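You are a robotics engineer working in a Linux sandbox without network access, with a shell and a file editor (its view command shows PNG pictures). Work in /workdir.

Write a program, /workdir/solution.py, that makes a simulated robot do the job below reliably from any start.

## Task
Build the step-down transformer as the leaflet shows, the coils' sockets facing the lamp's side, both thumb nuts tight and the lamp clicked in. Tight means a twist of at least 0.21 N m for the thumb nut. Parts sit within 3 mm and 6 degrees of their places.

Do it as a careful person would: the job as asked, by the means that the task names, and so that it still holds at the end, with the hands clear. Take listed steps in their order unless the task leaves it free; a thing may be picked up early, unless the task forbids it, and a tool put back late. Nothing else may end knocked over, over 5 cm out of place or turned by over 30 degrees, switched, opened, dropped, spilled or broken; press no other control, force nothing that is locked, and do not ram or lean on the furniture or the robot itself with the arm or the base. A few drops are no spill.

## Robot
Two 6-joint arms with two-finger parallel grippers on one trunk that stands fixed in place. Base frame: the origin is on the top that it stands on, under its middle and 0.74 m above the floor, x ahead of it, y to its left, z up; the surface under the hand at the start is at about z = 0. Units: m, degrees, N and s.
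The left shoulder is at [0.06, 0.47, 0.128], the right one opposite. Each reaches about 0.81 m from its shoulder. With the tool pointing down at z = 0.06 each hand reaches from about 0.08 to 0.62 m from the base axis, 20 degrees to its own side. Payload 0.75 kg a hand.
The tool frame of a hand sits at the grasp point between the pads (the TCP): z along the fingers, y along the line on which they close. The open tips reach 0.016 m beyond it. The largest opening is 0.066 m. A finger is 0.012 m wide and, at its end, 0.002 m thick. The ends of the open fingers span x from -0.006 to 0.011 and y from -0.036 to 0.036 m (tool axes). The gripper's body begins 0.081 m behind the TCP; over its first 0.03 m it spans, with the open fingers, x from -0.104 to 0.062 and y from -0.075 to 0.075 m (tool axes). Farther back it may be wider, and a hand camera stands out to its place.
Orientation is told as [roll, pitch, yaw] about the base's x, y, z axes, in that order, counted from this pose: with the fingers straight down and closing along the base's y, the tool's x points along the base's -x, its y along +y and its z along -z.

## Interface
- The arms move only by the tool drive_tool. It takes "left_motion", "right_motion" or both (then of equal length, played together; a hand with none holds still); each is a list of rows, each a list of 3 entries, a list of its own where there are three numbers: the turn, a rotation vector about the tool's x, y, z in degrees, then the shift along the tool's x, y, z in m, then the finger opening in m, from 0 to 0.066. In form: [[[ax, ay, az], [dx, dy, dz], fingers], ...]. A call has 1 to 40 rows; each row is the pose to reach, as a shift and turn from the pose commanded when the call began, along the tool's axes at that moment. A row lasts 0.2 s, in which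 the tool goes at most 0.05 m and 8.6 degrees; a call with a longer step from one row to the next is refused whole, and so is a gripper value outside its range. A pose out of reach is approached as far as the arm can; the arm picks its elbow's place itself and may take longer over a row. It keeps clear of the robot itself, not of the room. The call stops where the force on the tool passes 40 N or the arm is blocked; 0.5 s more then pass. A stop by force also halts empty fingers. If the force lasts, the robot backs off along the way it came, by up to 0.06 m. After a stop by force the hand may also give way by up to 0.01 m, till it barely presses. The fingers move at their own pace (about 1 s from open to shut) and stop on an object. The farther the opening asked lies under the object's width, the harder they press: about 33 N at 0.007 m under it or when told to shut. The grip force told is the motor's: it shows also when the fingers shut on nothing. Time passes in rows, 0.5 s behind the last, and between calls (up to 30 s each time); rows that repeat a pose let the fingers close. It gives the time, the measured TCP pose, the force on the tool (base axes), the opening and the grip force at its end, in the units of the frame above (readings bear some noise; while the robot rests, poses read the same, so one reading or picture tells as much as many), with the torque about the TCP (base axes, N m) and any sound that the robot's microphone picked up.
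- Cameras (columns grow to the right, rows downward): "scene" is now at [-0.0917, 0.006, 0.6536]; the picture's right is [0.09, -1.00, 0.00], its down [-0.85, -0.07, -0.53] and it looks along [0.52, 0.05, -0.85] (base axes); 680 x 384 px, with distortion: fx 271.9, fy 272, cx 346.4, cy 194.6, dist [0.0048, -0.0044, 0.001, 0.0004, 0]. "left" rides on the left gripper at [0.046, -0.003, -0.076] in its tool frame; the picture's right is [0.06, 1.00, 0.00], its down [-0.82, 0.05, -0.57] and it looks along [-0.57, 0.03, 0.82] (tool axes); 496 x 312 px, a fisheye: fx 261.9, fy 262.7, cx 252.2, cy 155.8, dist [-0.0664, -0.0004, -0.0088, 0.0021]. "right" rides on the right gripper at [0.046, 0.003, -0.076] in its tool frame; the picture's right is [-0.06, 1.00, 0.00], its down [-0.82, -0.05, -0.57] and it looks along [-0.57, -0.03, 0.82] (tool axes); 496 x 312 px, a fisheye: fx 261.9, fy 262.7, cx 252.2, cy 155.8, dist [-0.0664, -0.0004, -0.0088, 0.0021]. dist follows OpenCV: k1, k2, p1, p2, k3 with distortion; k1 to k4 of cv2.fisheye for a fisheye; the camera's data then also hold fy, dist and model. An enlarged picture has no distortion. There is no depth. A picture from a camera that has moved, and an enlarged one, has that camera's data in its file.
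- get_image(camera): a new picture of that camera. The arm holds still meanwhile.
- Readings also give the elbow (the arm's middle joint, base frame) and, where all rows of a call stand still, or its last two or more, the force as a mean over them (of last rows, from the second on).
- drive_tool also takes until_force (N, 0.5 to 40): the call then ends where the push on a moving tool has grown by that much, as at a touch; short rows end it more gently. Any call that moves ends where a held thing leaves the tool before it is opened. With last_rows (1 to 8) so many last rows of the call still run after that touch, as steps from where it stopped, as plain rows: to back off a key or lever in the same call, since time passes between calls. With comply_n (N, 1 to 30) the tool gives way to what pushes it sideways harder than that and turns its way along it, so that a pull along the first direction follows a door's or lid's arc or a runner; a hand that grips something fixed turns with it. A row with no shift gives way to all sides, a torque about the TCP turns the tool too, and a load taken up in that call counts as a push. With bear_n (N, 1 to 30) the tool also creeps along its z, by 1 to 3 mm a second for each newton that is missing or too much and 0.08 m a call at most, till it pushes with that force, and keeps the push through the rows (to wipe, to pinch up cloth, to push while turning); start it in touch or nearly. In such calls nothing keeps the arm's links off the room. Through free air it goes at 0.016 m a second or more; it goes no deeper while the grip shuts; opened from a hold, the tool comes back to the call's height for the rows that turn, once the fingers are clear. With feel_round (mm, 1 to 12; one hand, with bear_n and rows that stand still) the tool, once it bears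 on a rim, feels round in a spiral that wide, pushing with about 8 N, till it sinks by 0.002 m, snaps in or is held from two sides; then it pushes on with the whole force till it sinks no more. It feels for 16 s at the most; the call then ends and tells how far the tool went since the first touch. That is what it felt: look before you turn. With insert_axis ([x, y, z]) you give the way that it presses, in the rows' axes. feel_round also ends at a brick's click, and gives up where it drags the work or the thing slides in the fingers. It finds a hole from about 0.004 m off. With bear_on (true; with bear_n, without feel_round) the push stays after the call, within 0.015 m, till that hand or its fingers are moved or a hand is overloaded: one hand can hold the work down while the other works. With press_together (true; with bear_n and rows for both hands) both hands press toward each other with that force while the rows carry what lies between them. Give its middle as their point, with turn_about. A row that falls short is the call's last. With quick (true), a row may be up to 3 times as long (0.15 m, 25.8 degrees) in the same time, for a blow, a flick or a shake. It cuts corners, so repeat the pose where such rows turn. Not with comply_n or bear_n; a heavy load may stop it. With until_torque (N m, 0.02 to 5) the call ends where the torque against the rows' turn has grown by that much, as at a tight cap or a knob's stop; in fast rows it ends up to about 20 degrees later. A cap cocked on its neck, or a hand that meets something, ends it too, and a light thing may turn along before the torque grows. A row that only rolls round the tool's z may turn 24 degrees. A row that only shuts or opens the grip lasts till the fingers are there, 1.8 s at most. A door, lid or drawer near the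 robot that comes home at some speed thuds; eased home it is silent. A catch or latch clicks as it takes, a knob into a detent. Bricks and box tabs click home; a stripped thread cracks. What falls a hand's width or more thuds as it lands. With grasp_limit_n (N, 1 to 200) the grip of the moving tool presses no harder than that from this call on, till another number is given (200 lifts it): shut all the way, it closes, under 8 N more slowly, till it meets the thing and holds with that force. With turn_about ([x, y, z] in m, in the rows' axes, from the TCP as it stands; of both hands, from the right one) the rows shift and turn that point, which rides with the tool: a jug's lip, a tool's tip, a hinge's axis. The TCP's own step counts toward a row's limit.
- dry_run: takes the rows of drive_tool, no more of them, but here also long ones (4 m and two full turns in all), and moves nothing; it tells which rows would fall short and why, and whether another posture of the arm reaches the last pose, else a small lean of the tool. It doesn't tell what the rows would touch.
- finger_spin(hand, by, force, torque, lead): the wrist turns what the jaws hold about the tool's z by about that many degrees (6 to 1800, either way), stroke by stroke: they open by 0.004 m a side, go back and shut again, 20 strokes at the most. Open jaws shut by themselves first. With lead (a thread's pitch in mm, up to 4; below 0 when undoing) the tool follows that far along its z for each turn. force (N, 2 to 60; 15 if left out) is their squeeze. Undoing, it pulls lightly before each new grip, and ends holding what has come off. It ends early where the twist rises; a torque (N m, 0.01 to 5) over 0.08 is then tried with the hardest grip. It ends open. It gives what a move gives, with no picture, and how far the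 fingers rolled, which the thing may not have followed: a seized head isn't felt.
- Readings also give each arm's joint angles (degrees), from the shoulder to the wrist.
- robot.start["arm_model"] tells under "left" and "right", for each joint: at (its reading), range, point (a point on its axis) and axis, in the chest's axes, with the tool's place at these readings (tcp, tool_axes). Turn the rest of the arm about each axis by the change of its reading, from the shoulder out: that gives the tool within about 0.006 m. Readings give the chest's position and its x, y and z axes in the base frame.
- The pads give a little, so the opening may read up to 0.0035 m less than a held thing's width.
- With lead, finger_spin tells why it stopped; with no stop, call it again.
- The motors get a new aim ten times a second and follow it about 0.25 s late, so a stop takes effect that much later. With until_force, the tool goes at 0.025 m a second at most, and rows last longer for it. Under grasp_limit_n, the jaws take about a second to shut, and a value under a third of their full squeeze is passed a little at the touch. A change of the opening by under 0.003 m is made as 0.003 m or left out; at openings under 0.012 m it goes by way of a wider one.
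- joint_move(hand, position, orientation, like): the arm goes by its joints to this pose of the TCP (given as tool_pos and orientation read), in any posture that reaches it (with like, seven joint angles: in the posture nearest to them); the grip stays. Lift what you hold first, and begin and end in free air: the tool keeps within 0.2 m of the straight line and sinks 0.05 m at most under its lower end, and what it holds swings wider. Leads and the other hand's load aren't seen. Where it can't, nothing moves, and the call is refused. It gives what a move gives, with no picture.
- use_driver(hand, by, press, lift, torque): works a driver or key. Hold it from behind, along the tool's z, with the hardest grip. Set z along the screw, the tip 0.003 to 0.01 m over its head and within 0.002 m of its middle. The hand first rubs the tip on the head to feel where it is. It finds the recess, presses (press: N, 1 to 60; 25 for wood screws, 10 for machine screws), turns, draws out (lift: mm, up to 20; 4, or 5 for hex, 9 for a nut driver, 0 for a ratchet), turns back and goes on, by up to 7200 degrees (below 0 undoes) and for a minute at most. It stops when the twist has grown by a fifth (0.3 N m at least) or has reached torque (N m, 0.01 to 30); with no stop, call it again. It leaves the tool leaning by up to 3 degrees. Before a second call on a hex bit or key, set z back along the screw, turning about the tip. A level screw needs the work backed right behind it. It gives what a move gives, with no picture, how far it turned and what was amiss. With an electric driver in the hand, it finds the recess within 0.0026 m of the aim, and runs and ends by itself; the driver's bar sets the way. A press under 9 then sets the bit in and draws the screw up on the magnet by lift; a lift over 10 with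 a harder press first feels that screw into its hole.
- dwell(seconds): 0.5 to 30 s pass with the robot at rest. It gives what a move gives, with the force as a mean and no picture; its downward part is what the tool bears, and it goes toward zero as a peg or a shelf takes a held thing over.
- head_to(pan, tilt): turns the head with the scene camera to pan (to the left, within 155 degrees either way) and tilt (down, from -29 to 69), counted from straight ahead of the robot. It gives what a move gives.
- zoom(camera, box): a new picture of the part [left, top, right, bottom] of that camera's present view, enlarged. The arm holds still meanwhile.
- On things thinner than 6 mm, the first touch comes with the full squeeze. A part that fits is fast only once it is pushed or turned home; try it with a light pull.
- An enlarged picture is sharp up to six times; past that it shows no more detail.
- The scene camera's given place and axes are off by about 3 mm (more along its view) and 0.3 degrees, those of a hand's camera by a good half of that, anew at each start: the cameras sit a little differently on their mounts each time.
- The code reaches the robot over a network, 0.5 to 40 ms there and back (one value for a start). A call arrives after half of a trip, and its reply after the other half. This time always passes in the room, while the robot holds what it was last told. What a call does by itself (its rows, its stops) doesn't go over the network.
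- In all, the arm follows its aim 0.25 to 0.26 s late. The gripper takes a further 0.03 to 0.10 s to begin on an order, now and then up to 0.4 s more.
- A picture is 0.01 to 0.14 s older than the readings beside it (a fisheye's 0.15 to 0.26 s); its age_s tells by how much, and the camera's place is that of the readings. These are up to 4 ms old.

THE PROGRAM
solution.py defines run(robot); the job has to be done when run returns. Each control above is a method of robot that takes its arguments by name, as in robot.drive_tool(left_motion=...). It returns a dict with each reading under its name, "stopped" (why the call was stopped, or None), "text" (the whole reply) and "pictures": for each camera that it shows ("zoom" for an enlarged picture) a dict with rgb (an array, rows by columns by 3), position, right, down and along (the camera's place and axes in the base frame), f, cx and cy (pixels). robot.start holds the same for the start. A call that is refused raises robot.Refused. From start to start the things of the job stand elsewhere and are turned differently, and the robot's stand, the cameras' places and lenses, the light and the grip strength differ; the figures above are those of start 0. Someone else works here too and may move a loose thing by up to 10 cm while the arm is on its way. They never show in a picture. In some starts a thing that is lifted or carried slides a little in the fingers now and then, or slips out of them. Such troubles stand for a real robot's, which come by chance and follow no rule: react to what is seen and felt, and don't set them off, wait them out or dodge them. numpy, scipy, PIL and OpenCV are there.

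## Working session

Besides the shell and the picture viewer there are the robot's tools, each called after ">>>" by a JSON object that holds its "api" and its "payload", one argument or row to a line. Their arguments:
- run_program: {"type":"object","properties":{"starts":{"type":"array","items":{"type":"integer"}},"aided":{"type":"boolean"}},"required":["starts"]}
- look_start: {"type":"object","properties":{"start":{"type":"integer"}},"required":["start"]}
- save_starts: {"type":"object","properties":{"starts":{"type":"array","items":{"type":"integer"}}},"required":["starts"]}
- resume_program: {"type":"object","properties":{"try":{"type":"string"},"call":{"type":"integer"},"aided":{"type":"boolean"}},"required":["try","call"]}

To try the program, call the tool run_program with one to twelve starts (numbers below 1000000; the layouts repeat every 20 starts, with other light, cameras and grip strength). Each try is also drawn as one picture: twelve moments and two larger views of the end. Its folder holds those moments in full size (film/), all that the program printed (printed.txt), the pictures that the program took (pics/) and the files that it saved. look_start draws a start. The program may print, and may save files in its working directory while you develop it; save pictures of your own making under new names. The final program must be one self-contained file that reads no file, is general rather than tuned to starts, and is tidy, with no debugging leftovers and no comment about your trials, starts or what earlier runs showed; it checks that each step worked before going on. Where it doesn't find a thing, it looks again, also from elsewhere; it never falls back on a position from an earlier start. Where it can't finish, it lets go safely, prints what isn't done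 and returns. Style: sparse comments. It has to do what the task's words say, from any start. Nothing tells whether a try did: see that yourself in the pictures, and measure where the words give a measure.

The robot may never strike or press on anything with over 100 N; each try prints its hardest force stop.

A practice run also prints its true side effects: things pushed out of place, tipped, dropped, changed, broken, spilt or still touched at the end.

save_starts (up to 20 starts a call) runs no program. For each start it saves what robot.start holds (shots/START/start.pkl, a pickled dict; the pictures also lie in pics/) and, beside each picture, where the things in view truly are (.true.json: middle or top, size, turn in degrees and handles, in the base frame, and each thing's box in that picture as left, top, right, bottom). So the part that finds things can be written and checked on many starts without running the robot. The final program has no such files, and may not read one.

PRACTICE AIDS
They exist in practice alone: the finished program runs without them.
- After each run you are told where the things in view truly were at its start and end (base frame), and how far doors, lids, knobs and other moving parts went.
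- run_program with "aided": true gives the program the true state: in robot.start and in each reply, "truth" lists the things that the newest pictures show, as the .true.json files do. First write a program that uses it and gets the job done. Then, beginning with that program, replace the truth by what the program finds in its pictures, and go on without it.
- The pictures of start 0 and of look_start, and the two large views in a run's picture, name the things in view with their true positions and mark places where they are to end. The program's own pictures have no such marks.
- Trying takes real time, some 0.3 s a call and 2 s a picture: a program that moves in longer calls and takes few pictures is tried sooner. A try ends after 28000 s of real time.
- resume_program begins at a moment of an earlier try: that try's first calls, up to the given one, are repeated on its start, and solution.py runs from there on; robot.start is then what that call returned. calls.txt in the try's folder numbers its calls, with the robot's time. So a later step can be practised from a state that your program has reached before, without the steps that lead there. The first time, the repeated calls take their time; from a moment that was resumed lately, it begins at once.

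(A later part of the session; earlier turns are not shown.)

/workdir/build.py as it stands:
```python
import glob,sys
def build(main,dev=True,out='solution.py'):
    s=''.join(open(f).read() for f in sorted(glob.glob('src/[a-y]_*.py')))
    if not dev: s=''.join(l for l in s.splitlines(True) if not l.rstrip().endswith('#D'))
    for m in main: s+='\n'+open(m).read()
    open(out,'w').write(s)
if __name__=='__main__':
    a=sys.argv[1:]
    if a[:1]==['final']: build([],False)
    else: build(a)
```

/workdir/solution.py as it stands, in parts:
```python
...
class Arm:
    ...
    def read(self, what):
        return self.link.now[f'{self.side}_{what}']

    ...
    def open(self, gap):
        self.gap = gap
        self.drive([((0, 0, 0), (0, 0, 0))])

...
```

```bash
cd /workdir && cat src/j_main.py src/g_eyes.py
```

```text
# ---------------------------------------------------------------- the job

STEPS = [('core', (0, ROW_Y, PLATE_TOP), Fitting), ('red coil', (-35, ROW_Y, 36), Fitting), ('blue coil', (35, ROW_Y, 36), Fitting),
         ('yoke', (0, ROW_Y, 92), Laying), ('clamp bar', (0, ROW_Y, POST_TOP), Fitting),
         ('left thumb nut', (-POST_X, ROW_Y, 122), Screwing), ('right thumb nut', (POST_X, ROW_Y, 122), Screwing),
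         ('lamp', SOCKET + (PLATE_TOP + 0.4,), Plugging)]


def get_ready(world):
    for arm in world.arms:
        q = arm.joints()
        arm.follow([np.r_[0.7 * q[0], PARKED[1:5], 0.7 * q[5]], PARKED], free=False)
        arm.jump(PARKED)
    for pan, tilt in ((0, 62), (0, 55), (15, 62), (-15, 62)):
        world.turn_head(pan, tilt)
        if world.find_foot():
            break
    else:
        raise Trouble('the foot is nowhere to be seen')
    world.find_leaflet(world.look())
    survey(world)
    left, right = (world.things[f'{side} thumb nut'] for side in ('left', 'right'))
    if left.T is not None and right.T is not None and left.T[1, 3] < right.T[1, 3]:
        (left.T, left.score), (right.T, right.score) = (right.T, right.score), (left.T, left.score)
    for arm in world.arms:
        calibrate(world, arm)
        park(world, arm)


def build_in(world, part, seat, way):
    """Brings the part to its seat, by way of the table if need be, and begins anew after a trouble."""
    allowed = [g.T[2, 2] < -0.999 for g in part.grasps] if way is Screwing else True
    fitting, troubles = None, []
    for _ in range(24):
        try:
            clear_hands(world)
            survey(world, part)
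            if not part.built:
                move = plan(world, part, world.foot.T @ seat, allowed)
                pick(world, move)
                if not move.last:
                    put_down(world, move.arm, move.end, move.end_gap)
                    continue
                checkpoint(world, 'picked ' + part.name, move)  #D
                fitting = way(world, move)
                fitting.start()
            fitting.finish()
            part.done = True
            return
        except Exception as trouble:
            note('TROUBLE', trouble if isinstance(trouble, Trouble) else traceback.format_exc())  #D
            checkpoint(world, 'trouble')  #D
            troubles.append(str(trouble))
            if len(troubles) > 11 or troubles.count(troubles[-1]) > 4:
                raise
            for arm in world.arms:
                arm.mishaps.append(arm.tool())
    raise Trouble(f'the {part.name} could not be brought to its place')


def build(world):
    for name, place, way in STEPS:
        if world.things[name].built: continue  #D
        checkpoint(world, name)  #D
        build_in(world, world.things[name], shift(*np.array(place) * MM), way)


def run(robot):
    world = World(robot)
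    try:
        get_ready(world)
        build(world)
    except Exception as trouble:
        note('FAILED', traceback.format_exc())  #D
        print(f'Stopped: {trouble}.')
    for _ in range(3):
        with contextlib.suppress(Trouble):
            clear_hands(world)
    missing = [name for name, _, _ in STEPS if not world.things[name].done]
    print(f'Not done: {", ".join(missing)}.' if missing else 'The transformer is built.')
    checkpoint(world, 'END')  #D


# ---------------------------------------------------------------- looking

FINEST = 0.33 * MM  # for a pixel
PLAIN = 0.62  # a match that leaves no doubt
ON_TABLE = np.array([0.01, 0.01, 1e-5, 1e-5, 1e-5, 0.2])
SCENE_ERROR = np.array([3 * MM, 3 * MM, 6 * MM, 0.3 * DEG, 0.3 * DEG, 0.3 * DEG])
ARM_DOUBT = np.array([1.5 * MM] * 3 + [0.3 * DEG] * 3)
FOOT_DOUBT = np.array([1 * MM, 1 * MM, 0.4 * DEG])
BAR_PLAY = np.array([1 * MM, 1 * MM, 0.6 * DEG])
NEAR_TABLE = np.array([8 * MM, 8 * MM, 2 * MM, 0.7 * DEG, 0.7 * DEG, 8 * DEG])
LEANING = np.array([6 * MM, 6 * MM, 3 * MM, 6 * DEG, 6 * DEG, 8 * DEG])
IN_GRIP = np.array([3 * MM, 1.2 * MM, 3 * MM, 1.5 * DEG, 5 * DEG, 1.5 * DEG])


class World:
    """What the robot knows of the table, and its ways to find out."""

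    def __init__(self, robot):
        self.link = Link(robot)
        self.arms = [Arm(self.link, side) for side in ('left', 'right')]
        self.lenses = dict(robot.start['pictures'])
        self.things, self.trunk = the_things(), trunk_shapes()
        self.foot = self.things['foot']
        self.scene_error, self.tables = np.zeros(6), {}

    def placed(self, but=()):
        """The (shape, pose) of the trunk and of all things that stand somewhere."""
        held = [arm.part for arm in self.arms]
        return self.trunk + [(t.shape, t.T) for t in self.things.values()
                             if t.T is not None and t not in but and t not in held]

    def loose(self):
        return [t for t in list(self.things.values())[2:] if not t.built]

    def assembly(self):
        return [(t.shape, t.T) for t in self.things.values() if t is self.foot or t.built]

    def hiders(self, but=()):
        found = self.placed(but)
        for arm in self.arms:
            found += arm.body()
            if arm.part and arm.part not in but:
                found.append((arm.part.shape, arm.tool() @ arm.grip))
        return found

    def on_table(self, P, margin=0.0):
        if self.foot.T is None:
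            return (np.abs(P[..., 0] - 0.28) < 0.3) & (np.abs(P[..., 1]) < 0.4)
        return (np.abs(apply(inv(self.foot.T), P)[..., :2]) < (0.55 - margin, 0.395 - margin)).all(-1)

    def turn_head(self, pan, tilt):
        self.link('head_to', pan=pan, tilt=tilt)
        self.link('dwell', seconds=0.5)
        self.lenses['scene'] = self.link('get_image', camera='scene')['pictures']['scene']

    def look(self, arm=None, points=None, margin=0.0):
        """An enlarged view of these points, or of everything, by the arm's camera or else the head's."""
        camera = arm.side if arm else 'scene'
        lens = self.lenses[camera]
        size = np.array(lens['rgb'].shape[1::-1])
        eye = arm.camera(arm.joints()) if arm else View(lens).T @ twist(self.scene_error)
        low, high, distance = np.zeros(2), size, 1.0
        if points is not None:
            C = apply(inv(eye), np.reshape(points, (-1, 3)))
            distance = norm(C.mean(0))
            out = np.maximum(np.linalg.norm(C[:, :2], axis=1, keepdims=True), 1e-6)
            angle = np.minimum(np.arctan2(out, C[:, 2:]), 1.2)
            bent = angle * (1 + lens['dist'][0] * angle ** 2) if arm else np.tan(angle)
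            uv = (lens['cx'], lens['cy']) + lens['f'] * bent * C[:, :2] / out
            spare = lens['f'] * margin / np.linalg.norm(C, axis=1, keepdims=True)
            low, high = np.clip((uv - spare).min(0), 0, size), np.clip((uv + spare).max(0), 0, size)
            half = np.maximum((high - low) / 2, 42 if arm else 33)
            middle = np.clip((low + high) / 2, half, size - half)
            low, high = middle - half, middle + half
        if arm:
            low, high = np.maximum(low, (60, 0)), np.minimum(high, size - (60, 0))
            low = np.minimum(low, high - 84)
        reply = self.link('zoom', camera=camera, box=np.r_[low, high].astype(float).tolist())
        view = View(reply['pictures']['zoom'], distance / FINEST)
        view.eye = eye if arm else view.T @ twist(self.scene_error)
        view.hiders = self.hiders()
        view.table = self.tables[camera] = self.table_colour(view, self.tables.get(camera))
        return view

    def table_colour(self, view, before):
        grid = np.dstack(np.meshgrid(np.arange(view.w), np.arange(view.h)))[::4, ::4]
        bare = self.on_table(view.ground(grid)) & (cv2.dilate(view.cover(view.hiders), np.ones((15, 15)))[::4, ::4] == 0)
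        tones = view.tones[::4, ::4][bare]
        if before is not None:
            tones = tones[(np.abs(tones - before) < (0.8, 0.1, 0.1)).all(1)]
        if len(tones) < 200:
            return before
        return np.r_[np.percentile(tones[:, 0], 60), np.median(tones[:, 1:], axis=0)].astype(np.float32)

    def seeds(self, view, thing):
        """Places where the picture has unexplained pixels, the likeliest first: of the thing's colour, then of any."""
        known = view.cover([h for h in view.hiders if h[0] is not thing.shape])
        height = min(thing.middle(thing.rests[0][0])[2], 0.03)
        P = view.ground(np.dstack(np.meshgrid(np.arange(view.w), np.arange(view.h))), height)
        scale = view.f / np.nan_to_num(np.linalg.norm(P - view.eye[:3, 3], axis=2), nan=9)
        spare = 2 * int(np.median(scale) * 0.004 + 1) + 1
        bare = self.on_table(P) & (cv2.dilate(known, np.ones((spare, spare))) == 0)
        sizes, found = np.sort(np.ptp(thing.shape.corners, axis=0)), []
        for ink, share, toll in ((view.ink(thing.paint), {'yellow': 0.25, 'teal': 0.9}.get(thing.paint, 1.1), 0), (1 - view.ink('table'), 1.1, 1.5)):
            mask = cv2.morphologyEx((bare & (ink > 0.5)).astype(np.uint8), cv2.MORPH_CLOSE, np.ones((3, 3)))
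            count, labels = cv2.connectedComponents(cv2.morphologyEx(mask, cv2.MORPH_OPEN, np.ones((2, 2))))
            for i in set(range(1, count)) - set(np.r_[labels[:, 1], labels[:, -1], labels[-1]]):
                size = (scale[labels == i] ** -2.0).sum() / (share * sizes[2] * (sizes[0] + sizes[1]) / 2)
                at = P[labels == i].mean(0)
                if size > 0.06 and all(norm(at - p) > 0.008 for _, p in found):
                    found.append((abs(np.log(size)) + toll, at))
        return [p for _, p in sorted(found, key=lambda f: f[0])]

    def slid(self, view, thing, T, reach, blur):
        """The score and the pose after shifting T over the table to where it suits the picture best."""
        middle = thing.middle(T)
        pixels = reach * view.f / norm(middle - view.eye[:3, 3])
        score, uv, by = slide(view, view.eye, [(thing.shape, T)], view.hiders, 8 * np.ceil(pixels / 8), blur)
        step = view.ground(uv + by, middle[2]) - view.ground(uv, middle[2])
        return (score, shift(*step) @ T) if np.isfinite(step).all() else (0.0, T)

    def fitted(self, views, thing, T, sigma=ON_TABLE, painted=0.7, pixels_off=5):
        """The pose near T that suits the views best, and how well edges and colours then agree."""
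        def moved(x):
            return about(thing.middle(T), twist(x)) @ T

        fit = Fit(lambda x: [(v, v.eye, [(thing.shape, moved(x))], v.hiders) for v in views], sigma, pixels_off)
        edges, points = fit.quality()
        paint = max(paint_match(v, thing.shape, moved(fit.x), v.hiders) for v in views)
        return edges * points / (points + 4) * (paint / painted if paint < painted else 1.0), moved(fit.x)

    def match(self, view, thing, at, yaws=None, reach=0.03):
        """The best resting pose of the thing near 'at', and its score."""
        pixel = norm(at - view.eye[:3, 3]) / view.f
        others, best, level = self.placed([thing]), (0.0, None), []
        step = min(9 * pixel / thing.shape.radius, 20 * DEG)
        for k, (rest, span) in enumerate(thing.rests):
            if k and best[0] > PLAIN and not thing.fallen:
                break
            tried = np.linspace(0, span, int(span / step) + 1, endpoint=False) if yaws is None else yaws
            rough = [self.slid(view, thing, flat(at[0], at[1], yaw) @ rest, reach, 6) for yaw in tried]
            for _, T in sorted(rough, key=lambda r: -r[0])[:3]:
                turned = [about(thing.middle(T), turn(Z, a * step)) @ T for a in (-0.4, 0, 0.4)]
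                T = max((self.slid(view, thing, S, 8 * pixel, 2) for S in turned), key=lambda r: r[0])[1]
                score, T = self.fitted([view], thing, T @ self.facing(thing, [(view, T)]))
                score -= 0.04 * (k > 0 and not thing.fallen)
                level.append((score, T))
                if score > best[0] and room([(thing.shape, T)], others) > -0.008:
                    best = score, T
        if best[0] < 0.72 and thing.last is not None:
            for _, T in sorted(level, key=lambda r: -r[0])[:4]:
                if room([(thing.shape, T)], others) < 0.02:
                    best = max(best, self.leaning(view, thing, T), key=lambda r: r[0])
        return best

    def landed(self, view, thing, T):
        """T moved along the line of sight to where the thing first touches the table or something on it."""
        others, ray = self.placed([thing]), unit(thing.middle(T) - view.eye[:3, 3])
        T = shift(*ray * (0.05 - apply(T, thing.shape.corners)[:, 2].min()) / ray[2]) @ T
        for _ in range(12):
            free = min(room([(thing.shape, T)], others) + 0.001, apply(T, thing.shape.corners)[:, 2].min())
            T = shift(*ray * max(free, 0)) @ T
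        return T

    def leaning(self, view, thing, T):
        """The best pose near the level pose T in which the thing leans or lies on another, and its score."""
        tilts = [UP] + [turn(rot(Z * b * DEG) @ X, a * DEG) for a in (10, 20, 32) for b in range(0, 360, 30)]
        rough = [self.slid(view, thing, self.landed(view, thing, about(thing.middle(T), R) @ T), 0.018, 6) for R in tilts]
        best = 0.0, None
        for _, S in sorted(rough, key=lambda r: -r[0])[:3]:
            for _ in range(2):
                score, S = self.fitted([view], thing, self.landed(view, thing, S), LEANING, pixels_off=11)
            if score - 0.06 > best[0] and abs(room([(thing.shape, S)], self.placed([thing]))) < 0.005:
                best = score - 0.06, S @ self.facing(thing, [(view, S)])
        return best

    def facing(self, thing, clues):
        """The twin that goes best with the markings in these (view, pose)."""
        def evidence(S):
            usual = 0.3 * ((clues[-1][1] @ S)[2, 2] > 0.9) + 0.1 * (S is thing.twins[0])
            return usual + sum(thing.marks(view, thing.shape, T @ S) for view, T in clues)

        return max(thing.twins, key=evidence) if thing.marks else thing.twins[0]

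    def check_facing(self, views, part, T):
        """Adds the views to the part's clues. Gives the twin that it has turned out to be, or None if T was right."""
        part.clues += [(view.shed(), T) for view in views if part.marks]
        twin = self.facing(part, part.clues)
        part.clues = [(view, S @ twin) for view, S in part.clues]
        return None if twin is part.twins[0] else twin

    def search(self, thing, wide, arm=None):
        """Looks closely at each likely place in the wide view, for a better match than the thing has."""
        seeds = self.seeds(wide, thing)[:7]
        if thing.last is not None:
            seeds.sort(key=lambda p: norm(p - thing.last) > 0.14)
        best, reach = (max(thing.score, 0.5 if arm else 0.42), None, None), 0.015 + 0.35 * thing.shape.radius
        for seed in seeds:
            view = self.look(arm, seed, thing.shape.radius + reach)
            if thing.fallen:
                view.hiders = self.hiders([self.foot])
            best = max(best, self.match(view, thing, seed, reach=reach) + (view.shed(),), key=lambda b: b[0])
            note('seed', thing.name, seed / MM, best[0])  #D
            if best[0] > PLAIN:
                break
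        if best[1] is not None:
            thing.score, thing.T, thing.clues = best[0], best[1], [(best[2], best[1])]

    def find_foot(self):
        """Finds the foot, and with it how the head's camera truly sits."""
        foot = self.foot
        for seed in self.seeds(self.look(), foot)[:3]:
            view = self.look(None, seed + 0.02 * Z, 0.12)
            score, T = self.match(view, foot, seed, np.arange(-102, -77, 3) * DEG, 0.035)
            if score < 0.25:
                score, T = self.match(view, foot, seed, reach=0.035)
            if T is not None:
                view = self.look(None, apply(T, foot.shape.corners), 0.01)
                fit = Fit(lambda x: [(view, view.T @ twist(x[:6]), [(foot.shape, nudge(T, x[6:]))], view.hiders)],
                          np.r_[SCENE_ERROR, ON_TABLE], 7, np.r_[self.scene_error, np.zeros(6)])
                note('foot', score, fit.quality(), fit.x / U12)  #D
                if fit.quality()[0] > 0.55:
                    self.scene_error, foot.T = fit.x[:6], nudge(T, fit.x[6:])
                    return True
        return False

    def find_leaflet(self, wide):
        leaflet = self.things['leaflet']
        guesses = [self.foot.T @ flat(x, y, yaw * DEG) for x in (-0.12, 0, 0.12) for y in (0.14, 0.24) for yaw in (-5, -2.5, 0, 2.5, 5)]
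        T = max((self.slid(wide, leaflet, S, 0.07, 2) for S in guesses), key=lambda r: r[0])[1]
        close = self.look(None, apply(T, [(-0.21, 0, 0), (0.21, 0, 0), (0, 0.07, 0.12)]), 0.03)
        turned = [self.slid(close, leaflet, T @ turn(Z, yaw * DEG), 0.02, 2) for yaw in np.arange(-3, 3.1, 0.75)]
        score, leaflet.T = self.fitted([close], leaflet, max(turned, key=lambda r: r[0])[1])
        note('leaflet', score)  #D

    def sight_foot(self, arm):
        """Tells from a view of the foot where the arm's camera truly is."""
        things = self.assembly()
        unsure = len(arm.sightings) < 2
        view = self.look(arm, apply(self.foot.T, self.foot.shape.corners), 0.04 if unsure else 0.015)
        q, best = arm.joints(), (-1.0, None)
        for roll in range(-10, 11, 2) if not arm.sightings else (-1.5, 0, 1.5):
            eye = arm.camera(q, arm.errors + np.eye(15)[5] * roll * DEG)
            score, uv, by = slide(view, eye, things, view.hiders, 64 if unsure else 40, 6, 0)
            a, b = (unit(np.r_[(p - view.c) / view.f, 1]) for p in (uv, uv + by))
            best = max(best, (score, eye @ pose(rot(np.cross(b, a)))), key=lambda r: r[0])
        eye, own = best[1], [(shape, inv(view.eye) @ T) for shape, T in arm.body()]

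        def scene(x):
            return [(view, eye @ twist(x), things, self.placed() + [(s, eye @ twist(x) @ T) for s, T in own])]

        fit = Fit(scene, [0.01] * 3 + [3 * DEG] * 3, 11)
        edges, points = fit.quality()
        note('sight', arm.side, edges, points, gap_to(view.eye, eye @ twist(fit.x)) / U)  #D
        snap('sight', view, things, eye @ twist(fit.x))  #D
        if edges > 0.6 and points > 120:
            arm.learn(eye @ twist(fit.x), fit.cov)

    def sight_part(self, arm, part):
        """The part's pose, as the hand's camera sees it near where it was."""
        view = self.look(arm, apply(part.T, part.shape.corners), 0.015)
        turned = [about(part.middle(), turn(Z, a * DEG)) @ part.T for a in (-4, -2, 0, 2, 4)]
        T = max((self.slid(view, part, S, 0.01, 4) for S in turned), key=lambda r: r[0])[1]
        score, T = self.fitted([view], part, T, NEAR_TABLE if np.abs(T[2, :3]).max() > 0.999 else LEANING, 0.0, 11)
        note('part', part.name, score, gap_to(part.T, T) / U, truth(part.name))  #D
        snap(part.name, view, [(part.shape, T)])  #D
        if score < 0.45 or norm(part.middle(T) - part.middle()) > 0.012:
            part.score = 1.0
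            raise Trouble(f'the {part.name} is not where it was')
        twin = self.check_facing([view], part, T)
        if twin is not None:
            part.T = T @ twin
            raise Trouble(f'the {part.name} lies another way round')
        return T

    def gauge(self, arm, part, grip, at_foot):
        """Takes pictures of a part near the hand; at the foot, with the assembly and by both cameras.

        Gives the views, the hand's first, and a function that fits the part's pose in the tool, from a guess."""
        tool = arm.tool()
        corners = apply(tool @ grip, part.shape.corners)
        marks = [m for m in self.assembly() if m[0] is not part.shape] if at_foot else []
        views = [self.look(arm, corners, 0.035 if at_foot else 0.015)]
        if at_foot:
            views.append(self.look(None, corners, 0.04))
        body, foot = arm.body(), self.foot.T
        others = [h for h in self.hiders([part]) if not any(np.array_equal(h[1], T) for _, T in body + marks)]

        def fitted(guess):
            def scene(x):
                off, slid = nudge(tool, x[6:12]) @ inv(tool), foot @ flat(*x[18:21]) @ inv(foot)
                things = [(part.shape, off @ tool @ twist(x[:6]) @ guess)]
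                things += [(shape, slid @ T @ (flat(*x[21:]) if shape.name == 'clamp bar' else UP)) for shape, T in marks]
                hiders = others + [(shape, off @ T) for shape, T in body]
                eyes = [off @ views[0].eye] + [v.eye @ twist(x[12:18]) for v in views[1:]]
                return [(v, eye, things, hiders) for v, eye in zip(views, eyes)]

            fit = Fit(scene, np.r_[IN_GRIP, ARM_DOUBT, SCENE_ERROR / 15, FOOT_DOUBT, BAR_PLAY], 16)
            for view, eye, things, hiders in scene(fit.x):  #D
                snap('held ' + part.name, view, things, eye, hiders)  #D
            note('held', part.name, np.array([fit.quality(n, v) for v in (0, 1) for n in (part.name, 'foot')]).ravel() * ([100, 1] * 4), 'grip', fit.x[:6] / U, 'arm', fit.x[6:12] / U, 'foot', fit.x[18:21] / U[1:4], 'bar', fit.x[21:] / U[1:4], truth(part.name))  #D
            return fit.quality(part.name)[0], inv(tool) @ scene(fit.x)[0][2][0][1], fit

        return views, fitted

    def sight_held(self, arm, at_foot):
        """Measures how the part sits in the fingers, and at the foot, where that stands now."""
        part, tool = arm.part, arm.tool()
        views, fitted = self.gauge(arm, part, arm.grip, at_foot)
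        view = views[0]

        def slipped(pitch, out):
            T = tool @ shift(z=out) @ turn(Y, pitch * DEG) @ arm.grip
            score, _, by = slide(view, view.eye, [(part.shape, T)], view.hiders, 40, 4)
            distance = apply(inv(view.eye), part.middle(T))[2]
            return score, inv(tool) @ shift(*view.eye[:3, :2] @ by * distance / view.f) @ T

        best = fitted(arm.grip)
        if best[0] < 0.78:
            guesses = [slipped(pitch, out * MM) for pitch in range(-30, 31, 3) for out in (-4, 0, 4, 8, 12)]
            others = [fitted(guess) for _, guess in sorted(guesses, key=lambda g: -g[0])[:3]]
            best = max([best] + others, key=lambda b: b[0] + 0.04 * (b is best))
        score, grip, fit = best
        DEV['score'] = (score, fit.quality('foot', 0)[0], fit.quality()[0])  #D
        if score < 0.45:
            raise Trouble(f'the {part.name} does not show in the fingers')
        if at_foot and fit.quality('foot')[0] < 0.55:
            raise Trouble('the foot is not where it was')
        arm.grip, arm.drift = grip, fit.x[6:9]
        self.move_foot(self.foot.T @ flat(*fit.x[18:21]))
        twin = self.check_facing(views, part, tool @ grip)
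        if twin is not None:
            arm.grip = grip @ twin
            raise Trouble(f'the {part.name} is another way round in the fingers')

    def sight_seated(self, arm, part, seat):
        """How well the part shows near its seat on the foot, and its pose on the foot."""
        guess = inv(arm.tool()) @ self.foot.T @ seat
        score, grip, fit = self.gauge(arm, part, guess, True)[1](guess)
        if fit.quality('foot')[0] < 0.55:
            raise Trouble('the foot is not where it was')
        arm.drift = fit.x[6:9]
        DEV['score'] = (score, fit.quality('foot', 0)[0], fit.quality()[0])  #D
        self.move_foot(self.foot.T @ flat(*fit.x[18:21]))
        return score, inv(self.foot.T) @ arm.tool() @ grip

    def move_foot(self, T):
        for thing in self.things.values():
            if thing.built:
                thing.T = T @ inv(self.foot.T) @ thing.T
        self.foot.T = T

    def check_foot(self):
        """Follows the foot, with all that is on it, if it has been shifted."""
        foot, things = self.foot.T, self.assembly()
        for reach in (0.0, 0.12):
            view = self.look(None, apply(foot, self.foot.shape.corners), 0.01 + reach)
            others, start = [h for h in view.hiders if not any(h[0] is shape for shape, _ in things)], foot

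            def on(T):
                return [(shape, T @ inv(foot) @ S) for shape, S in things]

            if reach:
                tried = [foot @ turn(Z, a * DEG) for a in range(-45, 46, 3)]
                found = [slide(view, view.eye, on(T), others, 8 * np.ceil(reach * view.f / 0.6 / 8), 4, 0) + (T,) for T in tried]
                _, uv, by, T = max(found, key=lambda f: f[0])
                start = shift(*np.nan_to_num(view.ground(uv + by, 0.04) - view.ground(uv, 0.04))) @ T
            fit = Fit(lambda x: [(view, view.eye, on(start @ flat(*x)), others)], [0.005, 0.005, 0.05], 11)
            note('check foot', fit.quality('foot'), fit.x / U[1:4], truth('foot'))  #D
            if fit.quality('foot')[0] > 0.55:
                return self.move_foot(start @ flat(*fit.x))
        raise Trouble('the foot can not be made out')

    def confirm(self, thing):
        """Whether a close look by the head's camera shows the thing where it was."""
        view = self.look(None, apply(thing.T, thing.shape.corners), 0.02)
        score, T = self.fitted([view], thing, self.slid(view, thing, thing.T, 0.008, 2)[1])
        note('confirm', thing.name, score, gap_to(thing.T, T) / U, truth(thing.name))  #D
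        if score < max(0.4, 0.75 * thing.score):
            return False
        twin = self.check_facing([view], thing, T)
        thing.T = T if twin is None else T @ twin
        return True
```

```bash
cd /workdir && cat src/e_arm.py src/f_things.py; cat e0.py e13.py; cat bench.py
```

```text
# ---------------------------------------------------------------- driving an arm

OPEN = 0.066
PARKED = np.array([0, -30, 107, 0, 103, 0]) * DEG
# How far off the joints' zeros, the shoulder's place and the camera's seat may be.
ARM_ERRORS = np.r_[np.array([0.6, 0.6, 0.6, 2.5, 2.5, 4]) * DEG, np.array([8, 5, 2, 1.5, 1.5, 3]) * MM, [0.25 * DEG] * 3]
GIVE = np.array([0.25, 0.23, 0.22, 0.6, 0.55, 1.0]) * DEG  # for each N m
FINGERS, PIECES = {1: finger_shape(), -1: mirrored(finger_shape())}, link_shapes()


class Trouble(Exception):
    """A step did not go as it should."""


class Link:
    """The robot's controls, and its newest readings."""

    def __init__(self, robot):
        self.robot, self.now = robot, dict(robot.start)

    def __call__(self, control, **args):
        try:
            reply = getattr(self.robot, control)(**args)
        except self.robot.Refused as refusal:
            raise Trouble(f'{control} was refused: {refusal}')
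        self.now.update(reply)
        return reply


class Arm:
    """An arm whose joints read a little off, sag and stick. Its poses are the true ones, as far as they are known."""

    def __init__(self, link, side):
        self.link, self.side = link, side
        self.sign = 1 if side == 'left' else -1
        self.shoulder = np.array([0.06, 0.47 * self.sign, 0.128])
        self.senses = np.array([-self.sign, 1, 1, -self.sign, 1, -self.sign])
        self.errors, self.sightings, self.drift = np.zeros(15), [], np.zeros(3)
        self.aim, self.aim_known, self.slack, self.gap = self.told(), False, np.zeros(6), OPEN
        self.part = self.grasp = self.grip = None
        self.free_gap, self.clicked, self.mishaps = OPEN, False, []
        self.mount = inv(self.told()) @ View(link.now['pictures'][side]).T

    def read(self, what):
        return self.link.now[f'{self.side}_{what}']

    def told(self):
        R = Rotation.from_euler('xyz', self.read('orientation'), degrees=True).as_matrix()
        return pose(R @ DOWN, self.read('tool_pos'))

    def joints(self):
        rounded = np.delete(self.read('joint angles'), 2) * DEG * self.senses
        exact = joints_for(self.shoulder, self.told())
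        return exact if (np.abs(exact - rounded) < 2 * DEG).all() else rounded

    def frames(self, q, errors=None):
        errors = self.errors if errors is None else errors
        return chain(self.shoulder + errors[6:9], q + errors[:6])

    def tool(self, q=None):
        return self.frames(self.joints() if q is None else q)[-1]

    def camera(self, q, errors=None):
        errors = self.errors if errors is None else errors
        return self.frames(q, errors)[-1] @ self.mount @ twist(errors[9:])

    def fingers(self, tool, gap):
        return [(FINGERS[i], tool @ shift(y=i * gap / 2)) for i in SIGNS]

    def body(self, q=None, gap=None):
        """The arm's (shape, pose), the fingers first."""
        frames = self.frames(self.joints() if q is None else q)
        gap = self.read('finger_gap') if gap is None else gap
        return self.fingers(frames[-1], gap) + [(shape, frames[i]) for i, shape in PIECES.items()]

    def solve(self, T):
        """The joint readings at which the tool is truly at T; NaN where it can't be."""
        q = joints_for(self.shoulder + self.errors[6:9], T) - self.errors[:6]
        return np.where(((q > LOWEST) & (q < HIGHEST)).all(-1, keepdims=True), q, np.nan)

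    def learn(self, eye, cov):
        """Takes in where the camera was seen to be, and reckons the arm's errors anew."""
        def misses(x):
            gaps = [white @ offset_of(inv(seen) @ self.camera(q, x * ARM_ERRORS)) for q, seen, white in self.sightings]
            return np.concatenate(gaps + [x])

        white = np.linalg.inv(np.linalg.cholesky(cov + np.diag([0.4 * MM] * 3 + [0.1 * DEG] * 3) ** 2))
        self.sightings.append((self.joints(), eye, white))
        self.errors = least_squares(misses, self.errors / ARM_ERRORS, loss='soft_l1', f_scale=2).x * ARM_ERRORS

    def lead(self, q):
        """How far the command has to be ahead of each joint: against gravity, and either way against friction."""
        frames = chain(self.shoulder, q)
        elbow, wrist, tcp = ((frames[i][:3, 3] - self.shoulder) @ frames[0][:3, 0] for i in (2, 4, 6))
        sag = np.array([0, -0.57 - 3 * elbow, -0.52, 0, -1.6 * (tcp - wrist), 0])
        play = np.array([0.22, 0.4 + 1.3 * abs(elbow), 0.45, 0.15, 0.13, 0.3])
        return sag * DEG, play * DEG

    def drive(self, rows, **options):
        """Plays rows of (turn, shift). Tells whether they ended at a torque that was asked for."""
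        motion = [[(np.array(r) / DEG).tolist(), np.array(p, float).tolist(), float(self.gap)] for r, p in rows]
        reply = self.link('drive_tool', **{f'{self.side}_motion': motion}, **options)
        self.aim = self.aim @ pose(rot(rows[-1][0]), rows[-1][1])
        self.clicked |= any(sound in str(reply.get('heard')) for sound in ('click', 'snap'))
        stop = reply['stopped'] or ('out of reach' if 'out of reach' in reply['text'] else '')
        if stop:
            self.aim, self.aim_known = self.told(), False
            if 'until_torque' not in options or 'torque grew' not in stop:
                raise Trouble(f'the {self.side} arm was stopped: {stop}')
        return bool(stop)

    def roll(self, angle, step, **options):
        n = int(abs(angle) / step - 1e-6) + 1
        return self.drive([(Z * angle * (i + 1) / n, (0, 0, 0)) for i in range(n)], **options)

    def send(self, commands, **options):
        """Plays commanded joint angles as rows."""
        poses = [self.aim]
        for command in commands:
            last = poses[-1]
            way = gap_to(last, chain(self.shoulder, command)[-1])
            n = int(max(norm(way[:3]) / 0.045, norm(way[3:]) / (8 * DEG))) + 1
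            poses += [nudge(last, way * (i + 1) / n) for i in range(n)]
        for i in range(1, len(poses), 20):
            steps = [inv(self.aim) @ T for T in poses[i:i + 20]]
            self.drive([(rotvec(T), T[:3, 3]) for T in steps], **options)

    def follow(self, path, step=0.03, rest=1, free=True, **options):
        """Goes through the joint waypoints, no faster than 'step' a row. In free air it learns how the arm trails."""
        path = [self.joints()] + list(path)
        Q = np.vstack([np.linspace(a, b, int(np.abs(b - a).max() / DEG) + 1, endpoint=False) for a, b in zip(path, path[1:])] + path[-1:])
        tools = [chain(self.shoulder, q)[-1] for q in Q]
        moves = np.array([gap_to(a, b) for a, b in zip(tools, tools[1:])])
        rows = np.maximum(np.linalg.norm(moves[:, :3], axis=1) / step, np.linalg.norm(moves[:, 3:], axis=1) / min(step * 5, 6 * DEG))
        rows = np.r_[0, np.cumsum(rows + 1e-6)]
        Q = np.column_stack([np.interp(np.linspace(0, rows[-1], int(rows[-1]) + 2), rows, joint) for joint in Q.T])
        commands, way, reached = [], np.zeros(6), Q[0]
        for q in Q[1:]:
            moving = np.abs(q - reached) > 0.1 * DEG
            way, reached = np.where(moving, np.sign(q - reached), way), np.where(moving, q, reached)
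            sag, play = self.lead(q)
            commands.append(q + sag + self.slack + way * play)
        self.send(commands + commands[-1:] * rest, **options)
        if free:
            self.trail(commands[-1], way, 0.5)

    def trail(self, command, way, gain):
        sag, play = self.lead(self.joints())
        lag = command - self.joints() - sag
        self.slack = np.where(way != 0, self.slack + gain * (lag - way * play - self.slack),
                              np.clip(self.slack, lag - play, lag + play))

    def jump(self, q):
        """Goes to q by an absolute command, after which the commanded pose is known again."""
        T = chain(self.shoulder, q + self.lead(q)[0] + self.slack)[-1]
        angles = Rotation.from_matrix(T[:3, :3] @ DOWN).as_euler('xyz', degrees=True)
        like = np.insert(q * self.senses / DEG, 2, 0)
        self.link('joint_move', hand=self.side, position=T[:3, 3].tolist(), orientation=angles.tolist(), like=like.tolist())
        self.aim, self.aim_known = T, True

    def line(self, T, start=None):
        """Joint waypoints on the straight way to the tool pose T."""
        start = self.tool() if start is None else start
        way = gap_to(start, T)
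        n = int(max(norm(way[:3]) / 0.008, norm(way[3:]) / (3 * DEG))) + 1
        path = self.solve(np.array([nudge(start, way * (i + 1) / n) for i in range(n)]))
        if np.isnan(path).any():
            raise Trouble(f'the {self.side} arm does not reach that far')
        return list(path)

    def settle(self, T, within=0.8 * MM, angle=0.5 * DEG, tries=6):
        """Corrects the command joint by joint till the tool rests at T. Tells whether it does."""
        goal = self.line(T)[-1]
        sag, play = self.lead(goal)
        for left in range(tries, -1, -1):
            miss = gap_to(self.tool(), T)
            note('settle', miss / U)  #D
            if norm(miss[:2]) < within and abs(miss[2]) < 1.6 * within and norm(miss[3:]) < angle:
                return True
            if norm(miss[:3]) > 0.012:
                raise Trouble(f'something is in the way of the {self.side} hand')
            if left:
                behind = goal - self.joints()
                way = np.sign(behind) * (np.abs(behind) > np.array([0.04, 0.05, 0.06, 0.12, 0.12, 0.15]) * DEG)
                command = goal + sag + self.slack + way * play
                self.send([command])
                self.trail(command, way, 0.7)
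        return False

    def bear(self, T, point, force):
        """Aims at T, and so far beyond it that the soft joints press the point with this force."""
        q = self.line(T)[-1]
        torques = np.array([F[:3, :3] @ axis @ np.cross(point - F[:3, 3], force) for F, axis in zip(self.frames(q), AXES)])
        sag, play = self.lead(q)
        self.send([q + sag + self.slack + GIVE * torques + play * np.tanh(torques / 0.5)])

    def open(self, gap):
        self.gap = gap
        self.drive([((0, 0, 0), (0, 0, 0))])

    def shut(self):
        """Tells the width between the fingers."""
        self.gap = 0.0
        self.drive([((0, 0, 0), (0, 0, 0))])
        return self.read('finger_gap')


# ---------------------------------------------------------------- the things of the job

TIP = 0.016
UP, ON_FACE, ON_END, OVER = np.eye(4), turn(X, 90 * DEG), turn(Y, 90 * DEG), turn(X, 180 * DEG)


class Thing:
    """A shape, the ways in which it can rest on the table, and what is known of its pose.

    The usual rest comes first; each has the yaw after which its outline repeats. Its 'twins' are turns
    that leave the outline the same, which only its 'marks' tell apart."""

    def __init__(self, shape, paint, rests, twins=(UP,), marks=None):
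        self.shape, self.name, self.paint, self.marks = shape, shape.name, paint, marks
        self.rests = [(self.resting(R), span * DEG) for R, span in rests]
        self.twins = [about(shape.centre, R) for R in twins]
        stances = [self.resting(R @ S) for R, _ in rests for S in twins]
        self.stances = [R for i, R in enumerate(stances) if all(R[2, :3] @ S[2, :3] < 0.9 for S in stances[:i])]
        self.T, self.last, self.score, self.clues, self.built, self.fallen = None, None, 0.0, [], False, False

    def resting(self, R, at=(0, 0)):
        """The pose with this turn in which the thing's middle lies over 'at' on the table."""
        centre = R[:3, :3] @ self.shape.centre
        return pose(R[:3, :3], (at[0] - centre[0], at[1] - centre[1], -(self.shape.corners @ R[2, :3]).min()))

    def middle(self, T=None):
        return apply(self.T if T is None else T, self.shape.centre)

    def lose(self, T=None):
        self.last, self.T, self.score = self.middle(T), None, 0.0


class Grasp:
    """The tool's pose on a part, the width between the pads, and the way back that frees the fingers."""

    def __init__(self, shape, point, closing, approach, depth, width, cost):
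        R = np.column_stack([np.cross(closing, approach), closing, approach])
        self.T, self.width, self.cost = pose(R, point + (depth - TIP) * approach), width, cost
        self.lever = np.cross(shape.centre - point, closing)
        for down in (i * axis for i in SIGNS for axis in (X, Y, Z) if i * axis @ approach > 0.55):
            over = (shape.corners @ down).max() - (apply(self.T, FINGERS[1].corners) @ down).max()
            self.T = self.T @ shift(z=min(0.0, (over - 0.0015) / (down @ approach)))
        P = apply(inv(self.T), shape.skin)
        self.back = max(0.03, TIP + 0.012 - P[np.abs(P[:, 0]) < 0.014, 2].min())
        hand = [(FINGERS[i], self.T @ shift(y=i * (width / 2 + 0.003))) for i in SIGNS] + [(PIECES[6], self.T)]
        self.fits = room(hand, [(shape, UP)], 0.002) > 0.001


class Part(Thing):
    """A thing to be built in. 'turns' leave it the same, and it slides 'depth' mm down into its place.

    A hold is (point, closing axis, how far the tips pass the point, width, cost), in mm."""

    def __init__(self, shape, paint, rests, turns, depth, weight, holds, **looks):
        super().__init__(shape, paint, rests, **looks)
        self.turns, self.depth, self.weight, self.holds = np.array(turns), depth * MM, weight, holds
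        self.done = False

    @cached_property
    def grasps(self):
        angles = [a for a in np.arange(0, 360, 7.5) if a % 15 == 0 or 30 < a % 90 < 60]
        found = [Grasp(self.shape, np.array(point) * MM, i * axis, rot(axis * a * DEG) @ -(X if axis is Z else Z), depth * MM, width * MM, cost)
                 for point, axis, depth, width, cost in self.holds for i in SIGNS for a in angles]
        return [g for g in found if g.fits]


def the_things():
    half, round_about = [UP, turn(Z, np.pi)], [turn(Z, a * DEG) for a in range(0, 360, 15)]
    coil_rests, coil_twins = [(UP, 90), (ON_END, 180)], [turn(Z, a * 90 * DEG) @ R for R in (UP, OVER) for a in range(4)]
    coil_holds = [((0, 0, z), axis, 8, 50, cost + more) for z, cost in ((36, 0), (20, 0.4)) for axis, more in ((Y, 0), (X, 0.6))]
    core_holds = [((i * 35, 0, z), X, 12, 20, cost) for i in SIGNS for z, cost in ((62, 0), (36, 1))]
    core_holds += [((0, 0, 17), Y, 4, 20, 1.5), ((0, 0, 10), Z, 5, 20, 1)]
    yoke_holds = [((x, 0, 11), Y, 7, 20, 0) for x in (0, -15, 15)] + [((0, 0, 10), Z, 7, 20, 0)]
    things = [Thing(foot_shape(), 'teal', [(UP, 360)]), Thing(leaflet_shape(), 'pale', [(UP, 360)]),
              Thing(coil_shape('green'), 'green', coil_rests, coil_twins, white_marks)]
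    things += [Part(coil_shape(colour), colour, coil_rests, [UP], 56, 2, coil_holds, twins=coil_twins, marks=white_marks)
               for colour in ('red', 'blue')]
    things += [Part(lamp_shape(), 'yellow', [(ON_END, 360), (UP, 0)], round_about, 11, 0.3, [((0, 0, 22), Y, 5, 27, 0)]),
               Part(clamp_shape(), 'alloy', [(UP, 180), (ON_FACE, 180)], half, 20, 1.3,
                    [((x, 0, 5), Y, 4, 24, 0) for x in (0, -30, 30)] + [((0, 0, 5), Z, 0, 10, 1)]),
               Part(core_shape(), 'steel', [(UP, 180), (ON_FACE, 360), (ON_END, 360), (OVER, 180)], half, 12, 6, core_holds),
               Part(bar_shape('yoke', 44.8, 9.8, 19.8, 'steel'), 'steel', [(UP, 180), (ON_END, 90)], half, 0, 2.8, yoke_holds,
                    twins=[UP, ON_FACE], marks=laminations)]
    things += [Part(nut_shape(f'{n} thumb nut'), 'black', [(UP, 0), (OVER, 0), (ON_END, 360)], round_about, 10, 0.2,
                    [((0, 0, 11.5), Y, 6.5, 29.3, 0), ((0, 0, 9), Z, 5, 18, 1)]) for n in ('left', 'right')]
    return {thing.name: thing for thing in things}
_run=run
def run(robot):
    DEV['strict']=9
    try: _run(robot)
    except Exception: note(traceback.format_exc()); print('CRASH')
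_run=run; _pick=pick
def pick(world, move):
    _pick(world, move)
    part, arm = move.part, move.arm
    if part.name in DEV['todo']:
        DEV['todo'].remove(part.name); rng=DEV['rng']
        for _ in range(300):
            T = nudge(arm.tool(), np.r_[rng.normal(0,.01,2), rng.uniform(.05,.09), rng.normal(0, 25*DEG, 3)])
            q = arm.solve(T)
            if strain(q) < 1 and min(clearance(arm,q,OPEN,around(world,arm),(part,arm.grip))) > 0.015: break
        travel(world, arm, q); arm.open(OPEN); arm.shut(); raise Trouble('test drop')
def run(robot):
    DEV['strict']=9; DEV['todo']=[n for n,_,_ in STEPS]; DEV['rng']=np.random.default_rng(int(np.asarray(robot.start['pictures']['scene']['rgb']).sum()))
    try: _run(robot)
    except Exception: note(traceback.format_exc()); print('CRASH')
"""./py bench.py tag kinds name-regex folders... : reruns single vision steps of recorded tries; log in tmp/bench_tag"""
import sys,os,re,glob,pickle,shutil
from replay import load,Robot
tag,kinds,rx=sys.argv[1:4]; folders=[os.path.abspath(f) for f in sys.argv[4:]]
src=''.join(open(f).read() for f in sorted(glob.glob('src/[a-y]_*.py'))+['z_dev.py'])
out='tmp/bench_'+tag; shutil.rmtree(out,ignore_errors=True); os.makedirs(out); os.chdir(out); open('all.py','w').write(src)
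exec(compile(src,'all.py','exec')); DEV.update(replay=True,bench=True)
if os.environ.get('SNAP')!='1': snap=lambda *a,**k:None
def cases(folder):
    with open(folder+'/cases.pkl','rb') as f:
        while True:
            try: yield pickle.load(f)
            except EOFError: return
for folder in folders:
    rec=load(folder); robot=Robot(rec); w=World(robot)
    for c in cases(folder):
        if c['kind'] not in kinds.split(','): continue
        for n,d in c['th'].items(): vars(w.things[n]).update(d)
        for a,d in zip(w.arms,c['ar']): vars(a).update(d); a.part=w.things.get(d['part']); g=d['grasp']; a.grasp=g and w.things[g[0]].grasps[0]
        vars(w).update(c['w']); robot.i=c['i']; DEV['calls']=c['calls']
        for ctl,a,r in rec[:c['i']]:
            w.link.now.update(r)
            if ctl=='get_image': w.lenses['scene']=r['pictures']['scene']
        args=[w.arms[v=='right'] if k=='arm' else w.things[v] if k=='thing' else v for k,v in c['args']]
        name=([a.name for a in args if isinstance(a,Thing)]+[a.part.name for a in args if isinstance(a,Arm) and a.part]+[''])[0]
        if not re.search(rx,'%s %s %d'%(folder[-10:],name,c['calls'])): continue
        t=time.time(); note('CASE',folder[-10:],c['kind'],name)
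        if c['kind']=='sight_held': before=args[0].grip; foot=w.foot.T
        if c['kind']=='sight_part': before=args[1].T
        try: r=getattr(w,c['kind'])(*args,**c['k'])
        except Trouble as e: print(folder[-10:],c['calls'],c['kind'],name,'TROUBLE',e); continue
        res={'sight_part':lambda:(0,gap_to(before,r)/U),'sight_seated':lambda:(DEV.get('score'),gap_to(args[2],r[1])/U,'drift',args[0].drift/MM),
             'sight_held':lambda:(DEV.get('score'),offset_of(args[0].grip@inv(before))/U,'drift',args[0].drift/MM,args[1])}.get(c['kind'],lambda:(r,))()
        print(folder[-10:],c['calls'],c['kind'][6:],name,*[fmt(x) for x in res],'%.1fs'%(time.time()-t),flush=True)
```

```bash
cd /workdir && cp -r src tmp/src_034 && (timeout 560 ./py bench.py a sight_seated nut runs/029_start32 runs/029_start33 runs/029_start34 runs/029_start35 runs/029_start36 runs/029_start37 > tmp/b1.txt 2>&1 & timeout 560 ./py bench.py b sight_seated nut runs/029_start38 runs/029_start39 runs/029_start42 runs/029_start43 runs/029_start44 runs/029_start45 > tmp/b2.txt 2>&1; wait); cat tmp/b1.txt tmp/b2.txt | cut -c1-170
```

```text
29_start32 311 seated left thumb nut (0.67 0.84 0.70) [0 -0.4 -0.6 -1.1 0.5 0.1] drift [0.9 0.6 -0.3] 0.6s
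29_start32 387 seated right thumb nut (0.73 0.85 0.79) [0 -0.3 -0.1 -0.1 -0.1 0] drift [-0.4 -0.4 0] 0.6s
29_start33 288 seated left thumb nut (0.70 0.90 0.79) [-0.3 0.6 -0.3 -0.7 1.2 -0.1] drift [-0.3 -1 0.3] 0.6s
29_start33 375 seated right thumb nut (0.67 0.86 0.78) [0.3 -0.3 0 0.1 -0.4 0.1] drift [0.1 -0.3 0.1] 0.6s
29_start34 320 seated left thumb nut (0.69 0.86 0.72) [-0.2 0.4 -0.9 -0.3 0.5 0] drift [0.2 -0.9 0.2] 0.6s
29_start34 400 seated right thumb nut (0.72 0.87 0.78) [0.2 -0.5 -0.2 -0.3 -0.8 0] drift [0.1 -0.4 0] 0.6s
29_start35 353 seated left thumb nut (0.70 0.84 0.69) [0 -0.3 -0.6 -0.6 -0.3 0] drift [0.2 0.5 0] 0.6s
29_start35 431 seated right thumb nut (0.67 0.86 0.72) [0.2 -0.7 0 -0.2 -0.8 0.1] drift [0.1 -0.3 0.3] 0.6s
29_start36 301 seated left thumb nut (0.68 0.80 0.78) [-0.2 0.7 -0.7 -0.4 -0.2 -0.2] drift [-0.1 -0.4 0.7] 0.6s
29_start36 381 seated right thumb nut (0.68 0.85 0.79) [0.1 0.5 -0.2 0.2 -0.5 0] drift [0 -0.3 0.2] 0.6s
29_start37 360 seated left thumb nut (0.72 0.89 0.76) [-0.2 0.7 -0.7 -0.6 0.8 -0.1] drift [0.4 -1.5 0.5] 0.5s
29_start37 443 seated right thumb nut (0.67 0.81 0.72) [-0.1 0.3 -0.3 -1 0 0.2] drift [0.7 -0.3 0.1] 0.6s
29_start38 302 seated left thumb nut (0.67 0.78 0.71) [-0.2 1.6 -0.6 -0.5 0.1 -0.1] drift [0.3 -0.3 1.1] 0.6s
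29_start38 390 seated right thumb nut (0.69 0.86 0.78) [0.5 0.7 -0.3 -0.1 -1.3 0.1] drift [1 0.3 0] 0.6s
29_start39 306 seated left thumb nut (0.66 0.84 0.74) [-0.3 0.7 -0.5 -0.7 0.3 0] drift [-0.1 -0.5 1] 0.6s
29_start39 381 seated right thumb nut (0.71 0.85 0.78) [0.3 0.4 -0.2 0 -0.9 0] drift [0.6 -0.3 0.1] 0.6s
29_start42 299 seated left thumb nut (0.70 0.89 0.80) [-0.3 -0.3 0.1 -0.6 1.4 0.1] drift [0.1 -2.2 0.7] 0.6s
29_start42 367 seated right thumb nut (0.70 0.84 0.81) [0.5 -0.2 0.2 -0.6 -1.2 0] drift [0.4 -0.6 0.1] 0.6s
29_start43 342 seated left thumb nut (0.72 0.84 0.75) [0 0.4 -0.1 -0.8 -0.2 0.1] drift [-0.2 -0.1 0.7] 0.6s
29_start43 421 seated right thumb nut (0.70 0.86 0.77) [0.4 0.2 0 -0.3 -1 0] drift [0.9 -0.4 -0.3] 0.6s
29_start44 346 seated left thumb nut (0.75 0.88 0.78) [-0.1 -0.4 -0.5 -0.6 0.5 -0.2] drift [0.5 0.2 0] 0.6s
29_start44 425 seated right thumb nut (0.70 0.85 0.78) [0.4 -0.4 0.3 -0.7 -1.4 -0.1] drift [0.8 -0.8 -0.3] 0.6s
29_start45 316 seated left thumb nut (0.69 0.82 0.72) [0 1 -0.3 -0.5 -0.5 0] drift [-0.2 0.8 0.8] 0.6s
29_start45 398 seated right thumb nut (0.73 0.87 0.77) [0.1 0.2 -0.3 -0.4 -0.1 0] drift [0.7 -0.7 0.3] 0.6s
```

```bash
cd /workdir && python3 build.py z_dev.py e0.py && python3 -c "import ast;ast.parse(open('solution.py').read())" && wc solution.py && df -h . | tail -1 && du -sh runs
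```

```text
  2219  14521 111899 solution.py
/dev/vda        252G   12G   70G  15% /
9.6G	runs
```

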